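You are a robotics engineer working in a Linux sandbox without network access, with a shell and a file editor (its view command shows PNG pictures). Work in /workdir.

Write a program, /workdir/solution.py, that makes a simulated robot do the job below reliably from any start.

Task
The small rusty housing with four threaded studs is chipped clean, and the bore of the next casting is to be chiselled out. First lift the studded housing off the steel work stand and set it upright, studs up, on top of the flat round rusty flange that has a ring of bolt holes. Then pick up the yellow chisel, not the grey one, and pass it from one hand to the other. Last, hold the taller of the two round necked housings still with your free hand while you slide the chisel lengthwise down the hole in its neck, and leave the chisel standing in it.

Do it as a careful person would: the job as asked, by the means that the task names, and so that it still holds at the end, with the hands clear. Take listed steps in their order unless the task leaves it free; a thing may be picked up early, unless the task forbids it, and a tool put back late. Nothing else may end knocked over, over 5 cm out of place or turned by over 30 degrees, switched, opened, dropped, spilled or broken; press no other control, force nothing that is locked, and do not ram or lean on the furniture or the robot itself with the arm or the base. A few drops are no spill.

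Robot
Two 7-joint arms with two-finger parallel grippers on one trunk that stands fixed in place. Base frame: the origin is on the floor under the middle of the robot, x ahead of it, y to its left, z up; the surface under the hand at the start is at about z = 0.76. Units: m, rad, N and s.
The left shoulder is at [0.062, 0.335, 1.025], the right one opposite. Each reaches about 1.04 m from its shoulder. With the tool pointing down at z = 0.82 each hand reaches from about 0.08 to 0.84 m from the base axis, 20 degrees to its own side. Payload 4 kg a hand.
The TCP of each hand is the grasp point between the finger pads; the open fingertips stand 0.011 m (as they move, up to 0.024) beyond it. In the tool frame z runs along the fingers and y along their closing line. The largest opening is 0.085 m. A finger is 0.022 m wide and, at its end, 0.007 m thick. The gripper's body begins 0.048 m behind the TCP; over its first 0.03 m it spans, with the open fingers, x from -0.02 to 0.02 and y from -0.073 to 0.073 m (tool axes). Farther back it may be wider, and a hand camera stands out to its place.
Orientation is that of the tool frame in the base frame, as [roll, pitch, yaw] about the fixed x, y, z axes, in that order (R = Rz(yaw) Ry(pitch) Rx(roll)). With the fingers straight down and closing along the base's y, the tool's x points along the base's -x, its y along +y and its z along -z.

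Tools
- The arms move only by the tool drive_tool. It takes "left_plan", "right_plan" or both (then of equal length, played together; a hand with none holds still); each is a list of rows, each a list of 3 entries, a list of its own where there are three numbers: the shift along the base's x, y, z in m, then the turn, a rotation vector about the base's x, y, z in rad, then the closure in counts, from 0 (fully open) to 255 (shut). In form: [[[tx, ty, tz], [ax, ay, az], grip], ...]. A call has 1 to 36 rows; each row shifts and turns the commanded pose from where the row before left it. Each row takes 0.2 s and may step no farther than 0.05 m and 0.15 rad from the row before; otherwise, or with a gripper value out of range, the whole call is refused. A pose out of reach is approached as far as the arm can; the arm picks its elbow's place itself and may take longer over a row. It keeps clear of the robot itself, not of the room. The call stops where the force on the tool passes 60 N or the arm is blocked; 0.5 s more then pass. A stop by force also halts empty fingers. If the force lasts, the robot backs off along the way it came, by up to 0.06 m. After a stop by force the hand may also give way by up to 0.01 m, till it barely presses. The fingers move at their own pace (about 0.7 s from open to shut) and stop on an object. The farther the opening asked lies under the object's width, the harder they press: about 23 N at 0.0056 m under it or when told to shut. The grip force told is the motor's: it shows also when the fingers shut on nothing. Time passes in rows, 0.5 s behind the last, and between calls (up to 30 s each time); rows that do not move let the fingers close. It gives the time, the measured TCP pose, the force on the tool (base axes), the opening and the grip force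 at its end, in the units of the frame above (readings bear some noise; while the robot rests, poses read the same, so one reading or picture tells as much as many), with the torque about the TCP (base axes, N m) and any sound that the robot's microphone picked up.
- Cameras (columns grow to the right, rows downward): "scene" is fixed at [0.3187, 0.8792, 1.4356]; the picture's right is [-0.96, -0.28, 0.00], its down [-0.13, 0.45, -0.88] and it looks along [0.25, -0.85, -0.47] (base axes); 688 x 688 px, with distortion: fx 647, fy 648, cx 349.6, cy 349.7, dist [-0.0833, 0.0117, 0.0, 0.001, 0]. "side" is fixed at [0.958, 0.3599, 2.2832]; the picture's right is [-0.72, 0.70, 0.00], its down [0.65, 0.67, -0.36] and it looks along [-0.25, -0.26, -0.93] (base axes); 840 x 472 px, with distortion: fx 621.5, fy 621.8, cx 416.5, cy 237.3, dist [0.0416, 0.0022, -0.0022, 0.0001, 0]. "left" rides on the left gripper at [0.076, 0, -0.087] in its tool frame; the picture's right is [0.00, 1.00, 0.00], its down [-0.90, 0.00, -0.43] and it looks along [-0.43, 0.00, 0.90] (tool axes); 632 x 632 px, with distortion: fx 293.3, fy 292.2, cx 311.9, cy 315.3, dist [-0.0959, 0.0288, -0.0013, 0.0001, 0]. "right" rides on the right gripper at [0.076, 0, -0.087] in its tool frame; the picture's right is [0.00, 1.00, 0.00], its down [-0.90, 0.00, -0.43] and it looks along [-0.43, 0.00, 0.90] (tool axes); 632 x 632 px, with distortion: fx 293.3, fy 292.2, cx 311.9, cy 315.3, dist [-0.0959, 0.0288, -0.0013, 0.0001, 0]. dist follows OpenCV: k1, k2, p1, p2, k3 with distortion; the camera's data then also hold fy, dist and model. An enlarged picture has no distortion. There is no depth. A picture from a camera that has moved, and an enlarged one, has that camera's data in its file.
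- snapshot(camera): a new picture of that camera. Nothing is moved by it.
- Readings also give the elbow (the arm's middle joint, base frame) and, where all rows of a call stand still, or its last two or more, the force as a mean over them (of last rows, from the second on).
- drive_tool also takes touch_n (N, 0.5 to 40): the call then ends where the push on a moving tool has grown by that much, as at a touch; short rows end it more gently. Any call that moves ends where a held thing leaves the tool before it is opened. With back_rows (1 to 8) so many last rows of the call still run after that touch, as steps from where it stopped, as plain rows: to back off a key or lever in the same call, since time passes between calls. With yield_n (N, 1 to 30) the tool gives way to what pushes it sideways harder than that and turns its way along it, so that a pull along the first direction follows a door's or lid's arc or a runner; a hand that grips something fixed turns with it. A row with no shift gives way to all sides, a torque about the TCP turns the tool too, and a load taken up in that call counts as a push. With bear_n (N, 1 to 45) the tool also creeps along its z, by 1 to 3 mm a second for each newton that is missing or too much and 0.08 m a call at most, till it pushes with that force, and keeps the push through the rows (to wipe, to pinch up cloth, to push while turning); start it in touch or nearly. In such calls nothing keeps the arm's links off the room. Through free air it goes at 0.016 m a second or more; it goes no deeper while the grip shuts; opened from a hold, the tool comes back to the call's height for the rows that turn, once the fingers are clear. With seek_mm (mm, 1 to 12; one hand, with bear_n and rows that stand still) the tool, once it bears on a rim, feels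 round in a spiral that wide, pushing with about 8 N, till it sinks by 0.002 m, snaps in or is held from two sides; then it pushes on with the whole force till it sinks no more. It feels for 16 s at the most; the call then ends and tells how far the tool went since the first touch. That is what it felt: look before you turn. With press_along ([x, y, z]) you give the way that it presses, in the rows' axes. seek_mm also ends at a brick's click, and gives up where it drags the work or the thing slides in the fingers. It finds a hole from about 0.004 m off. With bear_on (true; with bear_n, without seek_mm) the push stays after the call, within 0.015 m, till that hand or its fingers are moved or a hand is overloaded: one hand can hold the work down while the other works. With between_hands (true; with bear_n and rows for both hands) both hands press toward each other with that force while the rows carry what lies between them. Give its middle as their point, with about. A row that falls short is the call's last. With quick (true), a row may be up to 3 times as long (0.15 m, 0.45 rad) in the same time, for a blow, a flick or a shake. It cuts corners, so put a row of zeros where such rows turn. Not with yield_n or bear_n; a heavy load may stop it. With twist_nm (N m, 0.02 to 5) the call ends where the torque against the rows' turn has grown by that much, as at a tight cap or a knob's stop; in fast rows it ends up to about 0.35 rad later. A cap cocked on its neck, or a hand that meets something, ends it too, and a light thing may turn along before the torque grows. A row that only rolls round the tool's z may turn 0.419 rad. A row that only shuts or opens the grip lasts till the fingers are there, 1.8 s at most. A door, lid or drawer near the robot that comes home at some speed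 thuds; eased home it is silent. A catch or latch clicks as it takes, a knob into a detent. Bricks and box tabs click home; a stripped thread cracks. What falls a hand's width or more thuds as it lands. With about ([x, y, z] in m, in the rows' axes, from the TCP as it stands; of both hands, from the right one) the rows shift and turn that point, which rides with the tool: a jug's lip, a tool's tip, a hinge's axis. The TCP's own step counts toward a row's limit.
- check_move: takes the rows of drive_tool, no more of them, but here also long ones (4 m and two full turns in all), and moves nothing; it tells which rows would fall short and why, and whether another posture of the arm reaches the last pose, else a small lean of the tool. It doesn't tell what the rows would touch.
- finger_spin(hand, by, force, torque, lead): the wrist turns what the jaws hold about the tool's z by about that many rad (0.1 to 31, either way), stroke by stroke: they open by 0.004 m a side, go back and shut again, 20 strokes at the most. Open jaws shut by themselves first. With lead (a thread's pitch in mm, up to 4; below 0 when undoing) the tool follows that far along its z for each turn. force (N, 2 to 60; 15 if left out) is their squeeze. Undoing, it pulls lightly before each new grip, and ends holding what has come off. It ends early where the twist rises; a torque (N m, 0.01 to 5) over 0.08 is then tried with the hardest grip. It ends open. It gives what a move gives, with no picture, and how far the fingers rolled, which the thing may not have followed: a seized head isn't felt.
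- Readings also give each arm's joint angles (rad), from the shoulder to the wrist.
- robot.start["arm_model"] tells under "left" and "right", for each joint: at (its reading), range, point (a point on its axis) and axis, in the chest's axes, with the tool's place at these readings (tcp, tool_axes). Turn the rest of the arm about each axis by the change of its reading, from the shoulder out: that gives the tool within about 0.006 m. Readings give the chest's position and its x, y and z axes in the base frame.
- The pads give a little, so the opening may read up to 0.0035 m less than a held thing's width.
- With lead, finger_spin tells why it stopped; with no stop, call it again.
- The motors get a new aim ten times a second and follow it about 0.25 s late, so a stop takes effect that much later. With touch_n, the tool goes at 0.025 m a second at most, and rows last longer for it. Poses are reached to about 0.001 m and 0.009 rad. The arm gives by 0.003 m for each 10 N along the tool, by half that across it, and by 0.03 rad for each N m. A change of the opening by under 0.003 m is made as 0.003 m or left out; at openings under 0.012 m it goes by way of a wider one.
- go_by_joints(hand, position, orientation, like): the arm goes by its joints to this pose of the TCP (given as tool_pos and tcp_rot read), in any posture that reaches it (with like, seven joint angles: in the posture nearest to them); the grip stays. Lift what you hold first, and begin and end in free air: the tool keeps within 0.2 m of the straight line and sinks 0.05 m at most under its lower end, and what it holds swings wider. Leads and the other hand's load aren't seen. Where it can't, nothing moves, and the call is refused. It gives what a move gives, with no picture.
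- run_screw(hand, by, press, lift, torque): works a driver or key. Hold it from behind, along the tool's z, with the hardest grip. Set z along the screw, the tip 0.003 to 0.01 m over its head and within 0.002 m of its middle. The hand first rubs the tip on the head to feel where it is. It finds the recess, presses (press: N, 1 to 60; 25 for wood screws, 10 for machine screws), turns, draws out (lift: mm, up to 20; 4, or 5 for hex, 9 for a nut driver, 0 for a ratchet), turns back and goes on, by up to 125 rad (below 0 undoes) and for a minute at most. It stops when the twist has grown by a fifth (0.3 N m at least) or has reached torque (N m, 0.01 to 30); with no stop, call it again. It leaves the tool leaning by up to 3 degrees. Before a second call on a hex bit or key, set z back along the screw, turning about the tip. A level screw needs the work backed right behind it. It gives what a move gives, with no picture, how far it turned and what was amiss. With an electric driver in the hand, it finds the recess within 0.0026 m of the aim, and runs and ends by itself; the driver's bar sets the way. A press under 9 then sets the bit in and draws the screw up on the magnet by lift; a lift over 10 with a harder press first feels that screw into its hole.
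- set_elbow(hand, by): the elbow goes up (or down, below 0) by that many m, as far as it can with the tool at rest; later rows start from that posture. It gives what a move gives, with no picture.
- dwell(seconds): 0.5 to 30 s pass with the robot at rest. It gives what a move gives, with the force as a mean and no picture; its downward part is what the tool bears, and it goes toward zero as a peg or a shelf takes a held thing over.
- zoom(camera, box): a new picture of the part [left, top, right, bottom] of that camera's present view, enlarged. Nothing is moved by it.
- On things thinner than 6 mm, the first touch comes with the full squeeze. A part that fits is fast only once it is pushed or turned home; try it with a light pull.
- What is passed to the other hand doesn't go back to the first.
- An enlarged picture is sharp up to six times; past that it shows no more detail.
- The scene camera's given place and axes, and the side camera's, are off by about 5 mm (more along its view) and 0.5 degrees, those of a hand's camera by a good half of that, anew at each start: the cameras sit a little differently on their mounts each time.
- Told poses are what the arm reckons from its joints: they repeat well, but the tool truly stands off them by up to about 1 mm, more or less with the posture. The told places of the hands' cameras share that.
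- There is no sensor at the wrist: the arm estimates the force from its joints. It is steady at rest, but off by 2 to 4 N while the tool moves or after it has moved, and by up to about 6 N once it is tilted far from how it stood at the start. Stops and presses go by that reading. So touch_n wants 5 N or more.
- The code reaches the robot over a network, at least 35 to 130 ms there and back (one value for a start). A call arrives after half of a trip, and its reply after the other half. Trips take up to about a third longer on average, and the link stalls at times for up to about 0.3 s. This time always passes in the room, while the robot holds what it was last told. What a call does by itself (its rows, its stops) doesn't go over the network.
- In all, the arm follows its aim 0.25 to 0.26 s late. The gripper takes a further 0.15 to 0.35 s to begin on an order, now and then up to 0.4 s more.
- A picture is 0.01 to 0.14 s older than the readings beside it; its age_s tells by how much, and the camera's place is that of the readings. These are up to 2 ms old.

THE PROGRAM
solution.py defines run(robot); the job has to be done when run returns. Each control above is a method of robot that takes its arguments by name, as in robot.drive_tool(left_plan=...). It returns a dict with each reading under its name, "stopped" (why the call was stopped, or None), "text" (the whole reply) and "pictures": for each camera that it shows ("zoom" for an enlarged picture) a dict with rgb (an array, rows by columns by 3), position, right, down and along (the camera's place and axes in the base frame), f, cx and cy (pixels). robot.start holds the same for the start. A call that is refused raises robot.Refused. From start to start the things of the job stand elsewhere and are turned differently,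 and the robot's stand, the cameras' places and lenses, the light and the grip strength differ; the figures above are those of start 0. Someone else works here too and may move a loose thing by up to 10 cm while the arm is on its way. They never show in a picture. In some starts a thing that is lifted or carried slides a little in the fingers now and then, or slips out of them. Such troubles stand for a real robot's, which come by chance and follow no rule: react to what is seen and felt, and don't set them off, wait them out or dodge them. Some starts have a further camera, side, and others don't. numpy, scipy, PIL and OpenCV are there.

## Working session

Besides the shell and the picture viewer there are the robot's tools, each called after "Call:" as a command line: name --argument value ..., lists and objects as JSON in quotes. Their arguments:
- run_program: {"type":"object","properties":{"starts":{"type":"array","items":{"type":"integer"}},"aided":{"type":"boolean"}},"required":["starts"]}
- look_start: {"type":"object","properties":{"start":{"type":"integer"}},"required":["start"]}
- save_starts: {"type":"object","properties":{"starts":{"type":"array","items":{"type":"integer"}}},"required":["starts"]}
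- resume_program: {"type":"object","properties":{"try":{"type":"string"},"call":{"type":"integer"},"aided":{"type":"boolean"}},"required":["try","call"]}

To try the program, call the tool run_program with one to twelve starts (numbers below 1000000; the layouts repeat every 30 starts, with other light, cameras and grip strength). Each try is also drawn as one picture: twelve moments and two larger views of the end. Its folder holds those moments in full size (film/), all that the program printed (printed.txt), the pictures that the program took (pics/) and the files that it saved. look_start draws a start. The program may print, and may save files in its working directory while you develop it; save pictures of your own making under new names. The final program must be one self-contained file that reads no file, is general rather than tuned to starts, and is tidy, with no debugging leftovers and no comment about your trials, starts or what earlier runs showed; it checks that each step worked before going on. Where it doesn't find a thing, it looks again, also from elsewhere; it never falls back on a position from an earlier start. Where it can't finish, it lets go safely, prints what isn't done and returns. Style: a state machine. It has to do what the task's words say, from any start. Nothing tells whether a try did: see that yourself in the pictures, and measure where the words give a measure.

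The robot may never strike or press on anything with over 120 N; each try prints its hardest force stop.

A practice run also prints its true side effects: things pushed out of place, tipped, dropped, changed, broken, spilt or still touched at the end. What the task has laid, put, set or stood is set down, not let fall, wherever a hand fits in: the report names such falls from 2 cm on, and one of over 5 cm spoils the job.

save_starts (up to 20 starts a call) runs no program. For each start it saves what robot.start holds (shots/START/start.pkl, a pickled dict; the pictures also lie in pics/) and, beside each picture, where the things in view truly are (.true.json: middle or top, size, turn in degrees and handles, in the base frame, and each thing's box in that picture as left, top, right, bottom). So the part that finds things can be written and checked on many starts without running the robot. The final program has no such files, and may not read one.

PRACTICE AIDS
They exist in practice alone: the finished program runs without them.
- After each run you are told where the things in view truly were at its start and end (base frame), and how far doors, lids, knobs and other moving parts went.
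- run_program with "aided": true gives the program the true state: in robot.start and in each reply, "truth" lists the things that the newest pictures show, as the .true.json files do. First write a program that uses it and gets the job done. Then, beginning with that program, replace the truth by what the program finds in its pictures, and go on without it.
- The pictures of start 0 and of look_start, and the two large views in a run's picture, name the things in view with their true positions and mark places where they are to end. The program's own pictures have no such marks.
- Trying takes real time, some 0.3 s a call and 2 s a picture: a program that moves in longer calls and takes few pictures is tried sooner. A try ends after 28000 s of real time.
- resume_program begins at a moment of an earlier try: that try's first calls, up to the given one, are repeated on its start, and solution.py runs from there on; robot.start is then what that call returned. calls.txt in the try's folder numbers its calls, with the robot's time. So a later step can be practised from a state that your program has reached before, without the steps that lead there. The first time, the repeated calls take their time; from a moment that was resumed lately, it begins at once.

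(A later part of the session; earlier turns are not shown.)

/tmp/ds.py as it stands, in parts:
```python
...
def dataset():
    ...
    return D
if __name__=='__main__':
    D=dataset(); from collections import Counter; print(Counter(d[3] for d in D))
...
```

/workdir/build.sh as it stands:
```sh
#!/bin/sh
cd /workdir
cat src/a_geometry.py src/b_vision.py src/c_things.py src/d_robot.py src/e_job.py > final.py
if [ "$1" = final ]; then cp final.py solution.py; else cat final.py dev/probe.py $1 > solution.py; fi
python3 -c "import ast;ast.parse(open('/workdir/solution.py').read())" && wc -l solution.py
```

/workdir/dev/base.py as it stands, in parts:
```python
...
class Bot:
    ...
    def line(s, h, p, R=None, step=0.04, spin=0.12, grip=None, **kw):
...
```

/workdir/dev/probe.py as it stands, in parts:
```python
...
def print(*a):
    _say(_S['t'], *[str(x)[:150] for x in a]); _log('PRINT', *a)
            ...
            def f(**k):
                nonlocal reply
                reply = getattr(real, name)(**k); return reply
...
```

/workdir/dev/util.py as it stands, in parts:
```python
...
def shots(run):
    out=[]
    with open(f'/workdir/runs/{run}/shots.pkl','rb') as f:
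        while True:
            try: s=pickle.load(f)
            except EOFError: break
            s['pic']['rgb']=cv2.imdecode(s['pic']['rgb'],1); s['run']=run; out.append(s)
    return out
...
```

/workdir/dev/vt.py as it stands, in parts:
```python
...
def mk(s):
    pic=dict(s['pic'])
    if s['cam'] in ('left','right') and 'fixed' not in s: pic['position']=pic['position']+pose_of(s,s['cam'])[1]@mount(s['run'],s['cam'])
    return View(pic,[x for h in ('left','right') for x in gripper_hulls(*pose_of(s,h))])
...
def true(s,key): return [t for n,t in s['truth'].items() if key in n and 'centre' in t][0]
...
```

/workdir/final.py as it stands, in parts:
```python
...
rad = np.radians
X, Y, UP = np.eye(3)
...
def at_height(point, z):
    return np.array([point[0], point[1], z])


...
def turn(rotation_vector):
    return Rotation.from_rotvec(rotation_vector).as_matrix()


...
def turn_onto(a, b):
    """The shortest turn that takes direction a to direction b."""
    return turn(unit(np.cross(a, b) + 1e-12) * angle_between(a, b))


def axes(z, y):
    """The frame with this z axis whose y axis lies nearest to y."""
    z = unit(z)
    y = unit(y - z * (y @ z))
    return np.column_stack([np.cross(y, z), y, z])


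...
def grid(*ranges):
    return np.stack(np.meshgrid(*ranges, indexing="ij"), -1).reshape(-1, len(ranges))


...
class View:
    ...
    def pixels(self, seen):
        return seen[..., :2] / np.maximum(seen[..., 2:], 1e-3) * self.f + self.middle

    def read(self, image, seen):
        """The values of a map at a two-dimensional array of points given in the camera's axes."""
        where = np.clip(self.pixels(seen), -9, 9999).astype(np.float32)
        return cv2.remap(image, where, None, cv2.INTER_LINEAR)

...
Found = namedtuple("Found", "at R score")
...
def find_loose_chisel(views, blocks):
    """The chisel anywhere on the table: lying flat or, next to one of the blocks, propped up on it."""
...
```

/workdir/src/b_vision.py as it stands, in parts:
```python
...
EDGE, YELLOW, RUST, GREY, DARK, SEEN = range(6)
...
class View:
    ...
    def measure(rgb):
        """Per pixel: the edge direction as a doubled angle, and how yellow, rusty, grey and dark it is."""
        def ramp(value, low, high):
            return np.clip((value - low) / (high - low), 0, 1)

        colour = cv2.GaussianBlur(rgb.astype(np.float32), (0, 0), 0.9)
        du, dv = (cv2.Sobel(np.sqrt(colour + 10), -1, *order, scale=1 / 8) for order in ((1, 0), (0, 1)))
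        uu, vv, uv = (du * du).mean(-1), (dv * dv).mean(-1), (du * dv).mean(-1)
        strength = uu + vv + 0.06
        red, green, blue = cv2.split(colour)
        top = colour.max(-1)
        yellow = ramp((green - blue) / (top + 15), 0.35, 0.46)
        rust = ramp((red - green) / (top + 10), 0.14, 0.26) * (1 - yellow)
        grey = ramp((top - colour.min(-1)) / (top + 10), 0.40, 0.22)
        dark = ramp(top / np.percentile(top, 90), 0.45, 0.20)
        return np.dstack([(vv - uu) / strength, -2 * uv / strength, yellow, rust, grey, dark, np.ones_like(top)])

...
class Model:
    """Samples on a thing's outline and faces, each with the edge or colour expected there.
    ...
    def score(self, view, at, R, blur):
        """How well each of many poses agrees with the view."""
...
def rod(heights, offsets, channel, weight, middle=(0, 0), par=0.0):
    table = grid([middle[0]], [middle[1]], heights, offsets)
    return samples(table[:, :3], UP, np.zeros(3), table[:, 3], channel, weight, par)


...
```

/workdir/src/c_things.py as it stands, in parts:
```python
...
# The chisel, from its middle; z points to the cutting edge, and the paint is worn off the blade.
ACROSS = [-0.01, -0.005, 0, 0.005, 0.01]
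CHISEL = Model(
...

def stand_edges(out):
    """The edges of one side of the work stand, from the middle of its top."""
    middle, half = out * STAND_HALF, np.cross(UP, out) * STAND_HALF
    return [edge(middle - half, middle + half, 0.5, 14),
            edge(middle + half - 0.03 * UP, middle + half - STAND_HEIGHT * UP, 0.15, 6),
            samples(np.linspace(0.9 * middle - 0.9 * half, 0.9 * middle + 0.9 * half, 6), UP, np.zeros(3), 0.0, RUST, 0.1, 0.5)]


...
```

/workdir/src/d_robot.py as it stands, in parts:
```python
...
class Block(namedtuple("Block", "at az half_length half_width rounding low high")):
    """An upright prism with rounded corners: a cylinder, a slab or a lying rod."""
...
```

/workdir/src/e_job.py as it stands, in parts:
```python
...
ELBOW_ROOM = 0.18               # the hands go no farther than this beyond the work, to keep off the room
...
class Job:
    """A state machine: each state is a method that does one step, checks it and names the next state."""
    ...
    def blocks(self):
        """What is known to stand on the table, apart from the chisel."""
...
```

View /workdir/view/a.png

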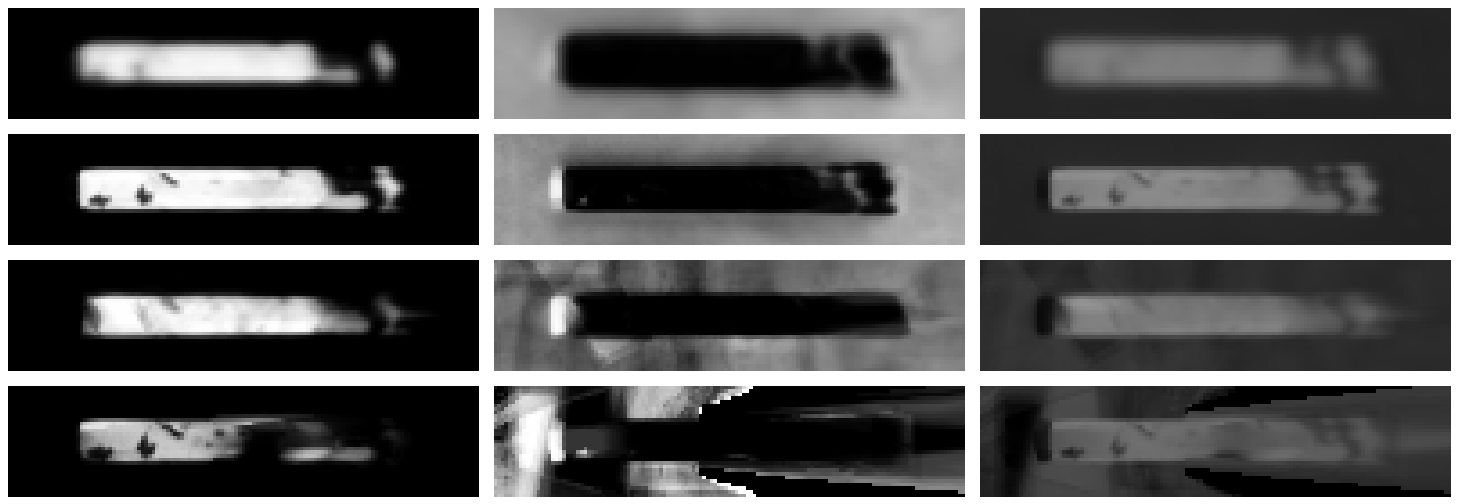

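```bash
cd /workdir && cat > /tmp/h.py <<'E'
exec(open('/tmp/ds.py').read().split("if __name__")[0])
D=dataset(); rng=np.random.default_rng(0)
P={'shank':[], 'blade':[], 'rest':[]}
for s,c,ax,kind in D:
    v=mk(s); col=cv2.GaussianBlur(v.rgb.astype(np.float32),(0,0),0.9); img=np.dstack([col,v.sharp[...,6]])
    for name,zs,os_ in(('shank',np.arange(-.08,.035,.002),np.arange(-.007,.0071,.002)),('blade',np.arange(.04,.09,.001),np.arange(-.003,.0031,.002))):
        G=grid(zs,os_); seen=(c+G[:,:1]*ax-v.eye)@v.axes.T; side=np.cross(v.axes@ax,seen); seen=seen+side/np.linalg.norm(side,axis=1)[:,None]*G[:,1:]
        val=v.read(img,seen[None])[0]; P[name].append(val[val[:,3]>.99,:3])
    m=v.sharp[...,6].copy(); pts=(c+np.outer([-.11,.11],ax)-v.eye)@v.axes.T; uv=v.pixels(pts).clip(-5000,5000).astype(int)
    cv2.line(m,tuple(uv[0].tolist()),tuple(uv[1].tolist()),0,int(min(200,v.f*0.05/max(pts[:,2].min(),.05))))
    R=col[m>.5]; P['rest'].append(R[rng.choice(len(R),20000)])
ims=[]
for feat in (0,1):
  row=[]
  for k,L in P.items():
    L=np.vstack(L); top=L.max(1); x=(L[:,0]-L[:,1])/(top+10); y=(L[:,1]-L[:,2])/(top+5) if feat==0 else (L[:,1]-L[:,2])/(L[:,1]+5)
    if feat==0: y=y*1.25
    H=np.histogram2d(1-y,x,bins=[100,60],range=[[0,1],[-.1,.5]])[0]; H=np.log1p(H)/np.log1p(H.max())
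    im=cv2.applyColorMap(cv2.resize((H*255).astype(np.uint8),None,fx=5,fy=4,interpolation=0),cv2.COLORMAP_JET)
    for t in np.arange(.1,1,.1):
        yy=int((1-t*(1.25 if feat==0 else 1))*400); cv2.line(im,(0,yy),(300,yy),(255,255,255),1); cv2.putText(im,f'{t:.1f}',(0,yy),0,.4,(255,255,255))
    for t in (0,.1,.2,.3,.4): cv2.line(im,(int((t+.1)*500),0),(int((t+.1)*500),400),(255,255,255),1)
    cv2.putText(im,k,(100,15),0,.6,(255,255,255),2); row.append(im)
  ims.append(np.hstack(row))
cv2.imwrite('/workdir/view/a.png',np.vstack(ims))
E
python3 /tmp/h.py
```

```text
(no output)
```

View /workdir/view/a.png

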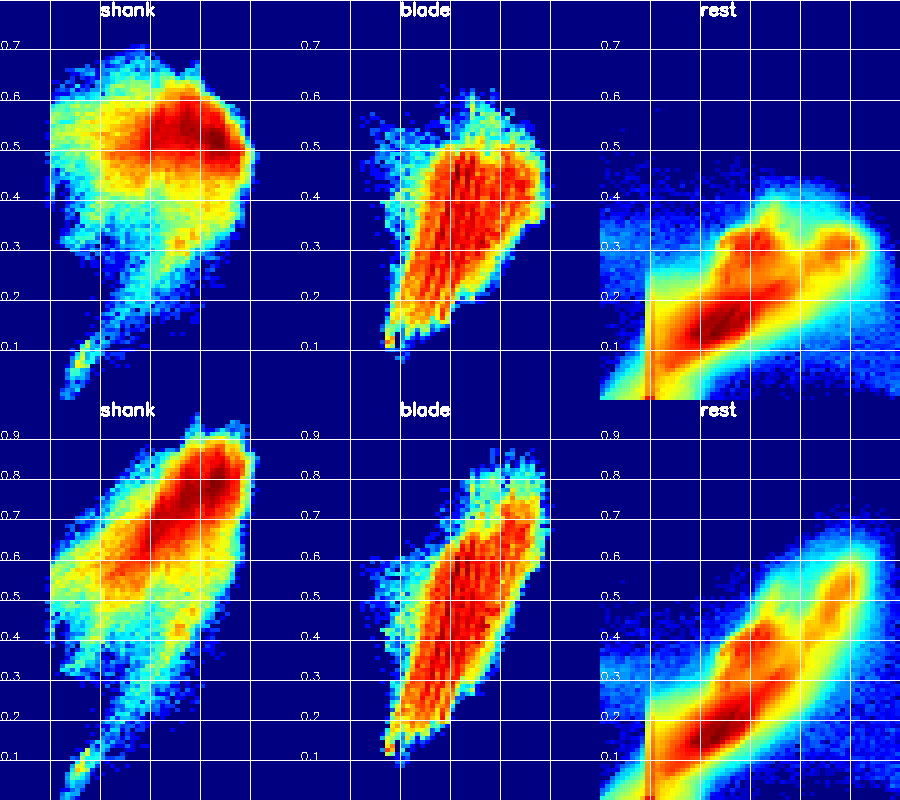

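```bash
cd /workdir && python3 - <<'E'
s=open('src/b_vision.py').read()
s=s.replace("ramp((green - blue) / (top + 15), 0.35, 0.46)","ramp((green - blue) / (top + 5), 0.34, 0.44)")
open('src/b_vision.py','w').write(s)
s=open('src/c_things.py').read()
a=s.index("ACROSS = "); b=s.index("def stand_edges")
s=s[:a]+'''ACROSS, CORE = [-0.007, -0.0035, 0, 0.0035, 0.007], [-0.003, 0, 0.003]
CHISEL = Model(
    rod(np.linspace(-0.086, 0.036, 24), ACROSS, YELLOW, 3.5, par=0.3),
    rod([-0.086, -0.082, -0.078], ACROSS, YELLOW, 0.6, par=0.3),
    rod(np.linspace(0.042, 0.084, 10), CORE, YELLOW, 1.0, par=0.05),
    rod([-0.092, -0.096], ACROSS, YELLOW, -0.6),
    rod([-0.092, -0.096], ACROSS, GREY, 0.3),
    rod([-0.14, -0.125, -0.11, 0.105, 0.12, 0.135], CORE, YELLOW, -3.0),
    rod(np.linspace(-0.09, 0.09, 18), [-0.016, 0.016], YELLOW, -2.0),
    rod(np.linspace(-0.096, 0.04, 20), [-0.0115, 0.0115], EDGE, 0.8, par=0.2),
    rod([-0.089], ACROSS, EDGE, -0.2))


'''+s[b:]
open('src/c_things.py','w').write(s)
E
cat > /tmp/e.py <<'E'
exec(open('/tmp/ds.py').read().split("if __name__")[0])
D=dataset(); np.set_printoptions(precision=2,suppress=True,linewidth=200)
res={}
for s,c,ax,kind in D:
    v=mk(s); R=turn_onto(UP,ax); sl=np.arange(-.06,.06,.001); P=c+np.outer(sl,ax)
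    a=CHISEL.score(v,P,np.tile(R,(len(P),1,1)),0.001); b=CHISEL.score(v,P,np.tile(R@turn(X*np.pi),(len(P),1,1)),0.001)
    res.setdefault(kind,[]).append((a.max(),a.max()-b.max(),1000*sl[a.argmax()],s['run'],s['tag'],s.get('call')))
for k,L in res.items():
    A=np.array([l[:3] for l in L]); print(k,'score',np.percentile(A[:,0],[0,5,50,100]),'margin',np.percentile(A[:,1],[0,5,20,50,100]),'along',np.percentile(A[:,2],[0,5,50,95,100]))
    bad=[(l[3][4:],l[4],l[5],round(l[0],1),round(l[1],2),round(l[2])) for l in L if (abs(l[2])>12 or (l[1]<0.15 and k in('near','far'))) and l[4]!='survey']; print('  ',str(bad).replace('np.float32','').replace("'",'')[:1500])
E
python3 /tmp/e.py
```

```text
far score [-0.04  1.62  3.5   4.05] margin [-0.3  -0.02  0.27  0.4   1.01] along [-15.    -9.    -3.     3.05  52.  ]
   [(start13, lost, None, (2.6), (-0.13), -1), (start0, find_chisel, 53, (3.0), (0.09), -6), (start0, find_chisel, 59, (2.8), (-0.02), -6), (start0, find_chisel, 63, (2.0), (0.05), -9), (start15, find_chisel, 73, (3.3), (0.79), -15)]
near score [1.42 2.81 3.67 4.08] margin [0.18 0.29 0.39 0.49 1.32] along [-11.   -4.   -3.    1.2  16. ]
   [(start6, chisel_near, None, (3.1), (0.27), 16)]
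held score [-0.29 -0.28  0.07  1.58] margin [-0.37 -0.2  -0.04  0.36  0.69] along [-53.   -46.65 -36.    35.    39.  ]
   [(start0, offer, None, (-0.2), (0.48), -52), (start0, passed, None, (1.2), (-0.3), -40), (start0, neck, None, (0.2), (0.6), -46), (start1, offer, None, (-0.3), (0.58), -46), (start1, passed, None, (1.5), (0.08), -33), (start1, neck, None, (0.2), (0.5), -37), (start15, passed, None, (1.2), (-0.08), -34), (start2, offer, None, (-0.2), (0.43), -53), (start2, passed, None, (1.4), (-0.14), -35), (start2, neck, None, (0.3), (0.55), -44), (start3, offer, None, (-0.1), (0.42), -47), (start3, passed, None, (1.4), (-0.04), -33), (start3, neck, None, (0.3), (0.6), -42), (start7, offer, None, (-0.2), (0.42), -46), (start7, passed, None, (1.4), (0.06), -34), (start7, neck, None, (0.1), (0.5), -49), (start9, offer, None, (-0.2), (0.46), -14), (start9, passed, None, (1.6), (0.03), -33), (start9, neck, None, (0.4), (0.57), -42), (start11, passed, None, (1.4), (-0.04), -44), (start11, neck, None, (0.0), (0.34), -39), (start12, offer, None, (-0.3), (0.38), 36), (start12, neck, None, (0.1), (0.22), -38), (start14, offer, None, (-0.3), (0.43), 35), (start14, neck, None, (0.1), (0.27), -42), (start16, offer, None, (-0.3), (0.45), 35), (start16, passed, None, (1.5), (0.04), -43), (start16, neck, None, (-0.1), (0.09), -37), (start4, offer, None, (-0.2), (0.5), -25), (start4, neck, None, (0.1), (0.32), -42), (start5, offer, None, (-0.3), (0.56), 35), (start5, neck, None, (0.0), (0.33), -37), (start6, offer, None, (-0.3), (0.52), 39), (start6, neck, None, (0.1), (0.37), -38), (start8, offer, None, (-
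own score [-0.18 -0.13  0.71  1.19] margin [-0.48 -0.35 -0.3  -0.19  0.16] along [-55.   -47.75 -26.    12.35  27.  ]
   [(start0, offer, None, (0.8), (0.02), -22), (start0, passed, None, (-0.1), (-0.01), 13), (start1, offer, None, (0.9), (-0.26), -28), (start1, passed, None, (-0.1), (-0.03), 27), (start15, offer, None, (0.8), (-0.11), -23), (start2, offer, None, (0.9), (-0.12), -26), (start3, offer, None, (1.1), (-0.35), -31), (start7, offer, None, (1.1), (-0.16), -32), (start9, offer, None, (0.8), (-0.24), -22), (start9, passed, None, (-0.2), (0.02), 12), (start11, offer, None, (0.7), (-0.3), -27), (start12, offer, None, (1.0), (-0.1), -25), (start14, offer, None, (0.6), (-0.17), -23), (start16, offer, None, (0.9), (-0.12), -32), (start4, offer, None, (1.2), (-0.19), -28), (start5, offer, None, (0.7), (-0.2), -26), (start6, offer, None, (0.7), (-0.22), -25), (start8, offer, None, (0.7), (-0.07), -23), (start0, pass_chisel, 58, (0.5), (0.03), -24), (start10, pass_chisel, 97, (0.9), (-0.2), -32), (start13, pass_chisel, 77, (0.8), (-0.3), -55), (start15, pass_chisel, 92, (0.8), (-0.33), -51), (start18, pass_chisel, 89, (0.7), (-0.48), -46), (start20, pass_chisel, 86, (0.9), (-0.3), -32), (start6, pass_chisel, 58, (0.7), (-0.34), -26), (start6, pass_chisel, 62, (0.7), (-0.29), -26), (start6, pass_chisel, 66, (0.7), (-0.31), -26), (start6, pass_chisel, 70, (0.7), (-0.33), -26), (start6, pass_chisel, 74, (0.7), (-0.32), -27), (start6, pass_chisel, 78, (0.7), (-0.27), -26)]
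```

```bash
cd /workdir && sed -i 's/R=turn_onto(UP,ax);/R=turn_onto(UP,ax) if ax[2]>-.9 else turn(X*np.pi);/' /tmp/e.py && python3 /tmp/e.py
```

```text
far score [-0.04  1.62  3.5   4.05] margin [-0.3  -0.02  0.27  0.4   1.01] along [-15.    -9.    -3.     3.05  52.  ]
   [(start13, lost, None, (2.6), (-0.13), -1), (start0, find_chisel, 53, (3.0), (0.09), -6), (start0, find_chisel, 59, (2.8), (-0.02), -6), (start0, find_chisel, 63, (2.0), (0.05), -9), (start15, find_chisel, 73, (3.3), (0.79), -15)]
near score [1.42 2.81 3.67 4.08] margin [0.18 0.29 0.39 0.49 1.32] along [-11.   -4.   -3.    1.2  16. ]
   [(start6, chisel_near, None, (3.1), (0.27), 16)]
held score [0.92 1.72 2.6  3.05] margin [-0.01  0.04  0.09  0.31  1.55] along [-3.   -2.65  5.5  40.   41.  ]
   [(start0, neck, None, (3.0), (0.08), 33), (start1, passed, None, (2.9), (0.04), 28), (start1, neck, None, (3.1), (0.06), 34), (start2, neck, None, (3.0), (0.09), 33), (start3, passed, None, (2.7), (0.12), 29), (start3, neck, None, (3.0), (0.11), 34), (start7, neck, None, (3.0), (0.06), 33), (start9, passed, None, (2.9), (0.12), 28), (start9, neck, None, (3.0), (0.11), 32), (start11, neck, None, (2.7), (0.12), 40), (start12, neck, None, (2.8), (0.04), 41), (start14, neck, None, (2.9), (0.05), 39), (start16, neck, None, (2.8), (0.19), 41), (start4, neck, None, (2.7), (0.11), 39), (start5, neck, None, (2.8), (0.08), 36), (start6, neck, None, (2.6), (0.13), 37), (start8, neck, None, (2.8), (0.09), 41), (start0, hold_casting, 72, (2.7), (0.06), 40), (start13, hold_casting, 91, (2.2), (0.18), 39), (start18, hold_casting, 102, (2.8), (0.07), 39), (start20, hold_casting, 99, (2.8), (0.05), 37)]
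own score [-1.12 -0.69  2.51  3.16] margin [0.24 0.28 0.41 0.52 1.01] along [-15.    -4.7   -3.    21.75  28.  ]
   [(start0, passed, None, (-0.6), (0.29), 17), (start1, passed, None, (-0.3), (0.26), 16), (start15, passed, None, (-0.2), (0.34), 25), (start2, passed, None, (-0.7), (0.33), 28), (start3, passed, None, (-1.1), (0.24), -15), (start7, passed, None, (-0.7), (0.3), 18), (start9, passed, None, (-0.7), (0.3), 20)]
```

```bash
cd /workdir && ./build.sh >/dev/null; cat > /tmp/f.py <<'E'
exec(open('/workdir/dev/vt.py').read()); exec(open('/workdir/src/d_robot.py').read()); exec(open('/workdir/src/e_job.py').read())
np.set_printoptions(precision=3,suppress=True)
def room(s):
    j=Job.__new__(Job); t=lambda k:np.array(true(s,k)['centre']); d=t('flange')-[.693,-.411,.775]
    j.mouths=[Found(at_height(t('tall bear'),.878),np.eye(3),1),Found(np.array([.605,.411,.828])+d,np.eye(3),1)]
    j.flange=Found(np.array([.693,-.411,.79])+d,np.eye(3),1); j.stand=Found(np.array([.87,.092,.955])+d,turn(UP*rad(15)),1)
    j.room_side=Block(np.array([0.0, j.flange.at[1] - ELBOW_ROOM - 1.0, 0.0]), 0.0, 2.0, 1.0, 0.0, 0.0, 3.0)
    return j
if __name__=='__main__':
  for run,sels in (('010_start10',[(190,192),(203,205),(171,173),(194,196,198,200)]),('010_start13',[(128,130)]),('008_start0',[(47,49),(53,55),(2,4,6,8),(10,12,14,16)])):
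    S=shots(run)
    for sel in sels:
        L=[s for s in S if s['call'] in sel]; t=time.time(); f=find_loose_chisel([mk(s) for s in L],room(L[-1]).blocks()); T=true(L[-1],'yellow')
        print(run,sel,f and (f.at,f.R[:,2],round(f.score,2)),T['centre'],T['yaw'],round(time.time()-t,1))
E
python3 /tmp/f.py
```

```text
010_start10 (190, 192) (array([0.693, 0.342, 0.771]), array([-0.326,  0.946,  0.   ]), 2.13) [0.671, 0.366, 0.809] 112.0 5.8
010_start10 (203, 205) (array([0.677, 0.362, 0.792]), array([-0.294,  0.904, -0.312]), 3.38) [0.671, 0.366, 0.809] 112.0 5.8
010_start10 (171, 173) (array([0.742, 0.572, 0.771]), array([-0.895,  0.446,  0.   ]), 3.08) [0.741, 0.574, 0.771] 152.0 0.7
010_start10 (194, 196, 198, 200) (array([0.685, 0.365, 0.794]), array([-0.177,  0.947, -0.267]), 2.86) [0.671, 0.366, 0.809] 112.0 11.6
010_start13 (128, 130) (array([0.767, 0.559, 0.771]), array([-0.519,  0.854,  0.   ]), 2.86) [0.766, 0.561, 0.771] 122.0 0.7
008_start0 (47, 49) (array([ 0.444, -0.289,  0.771]), array([-0.22 , -0.976, -0.   ]), 3.52) [0.443, -0.293, 0.771] -104.0 0.7
008_start0 (53, 55) (array([ 0.442, -0.288,  0.771]), array([-0.227, -0.974,  0.   ]), 3.4) [0.443, -0.293, 0.771] -104.0 0.7
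008_start0 (2, 4, 6, 8) (array([ 0.442, -0.291,  0.771]), array([-0.224, -0.975, -0.   ]), 3.02) [0.443, -0.293, 0.771] -104.0 1.4
008_start0 (10, 12, 14, 16) (array([ 0.44 , -0.292,  0.771]), array([-0.237, -0.972, -0.   ]), 3.55) [0.443, -0.293, 0.771] -104.0 1.3
```

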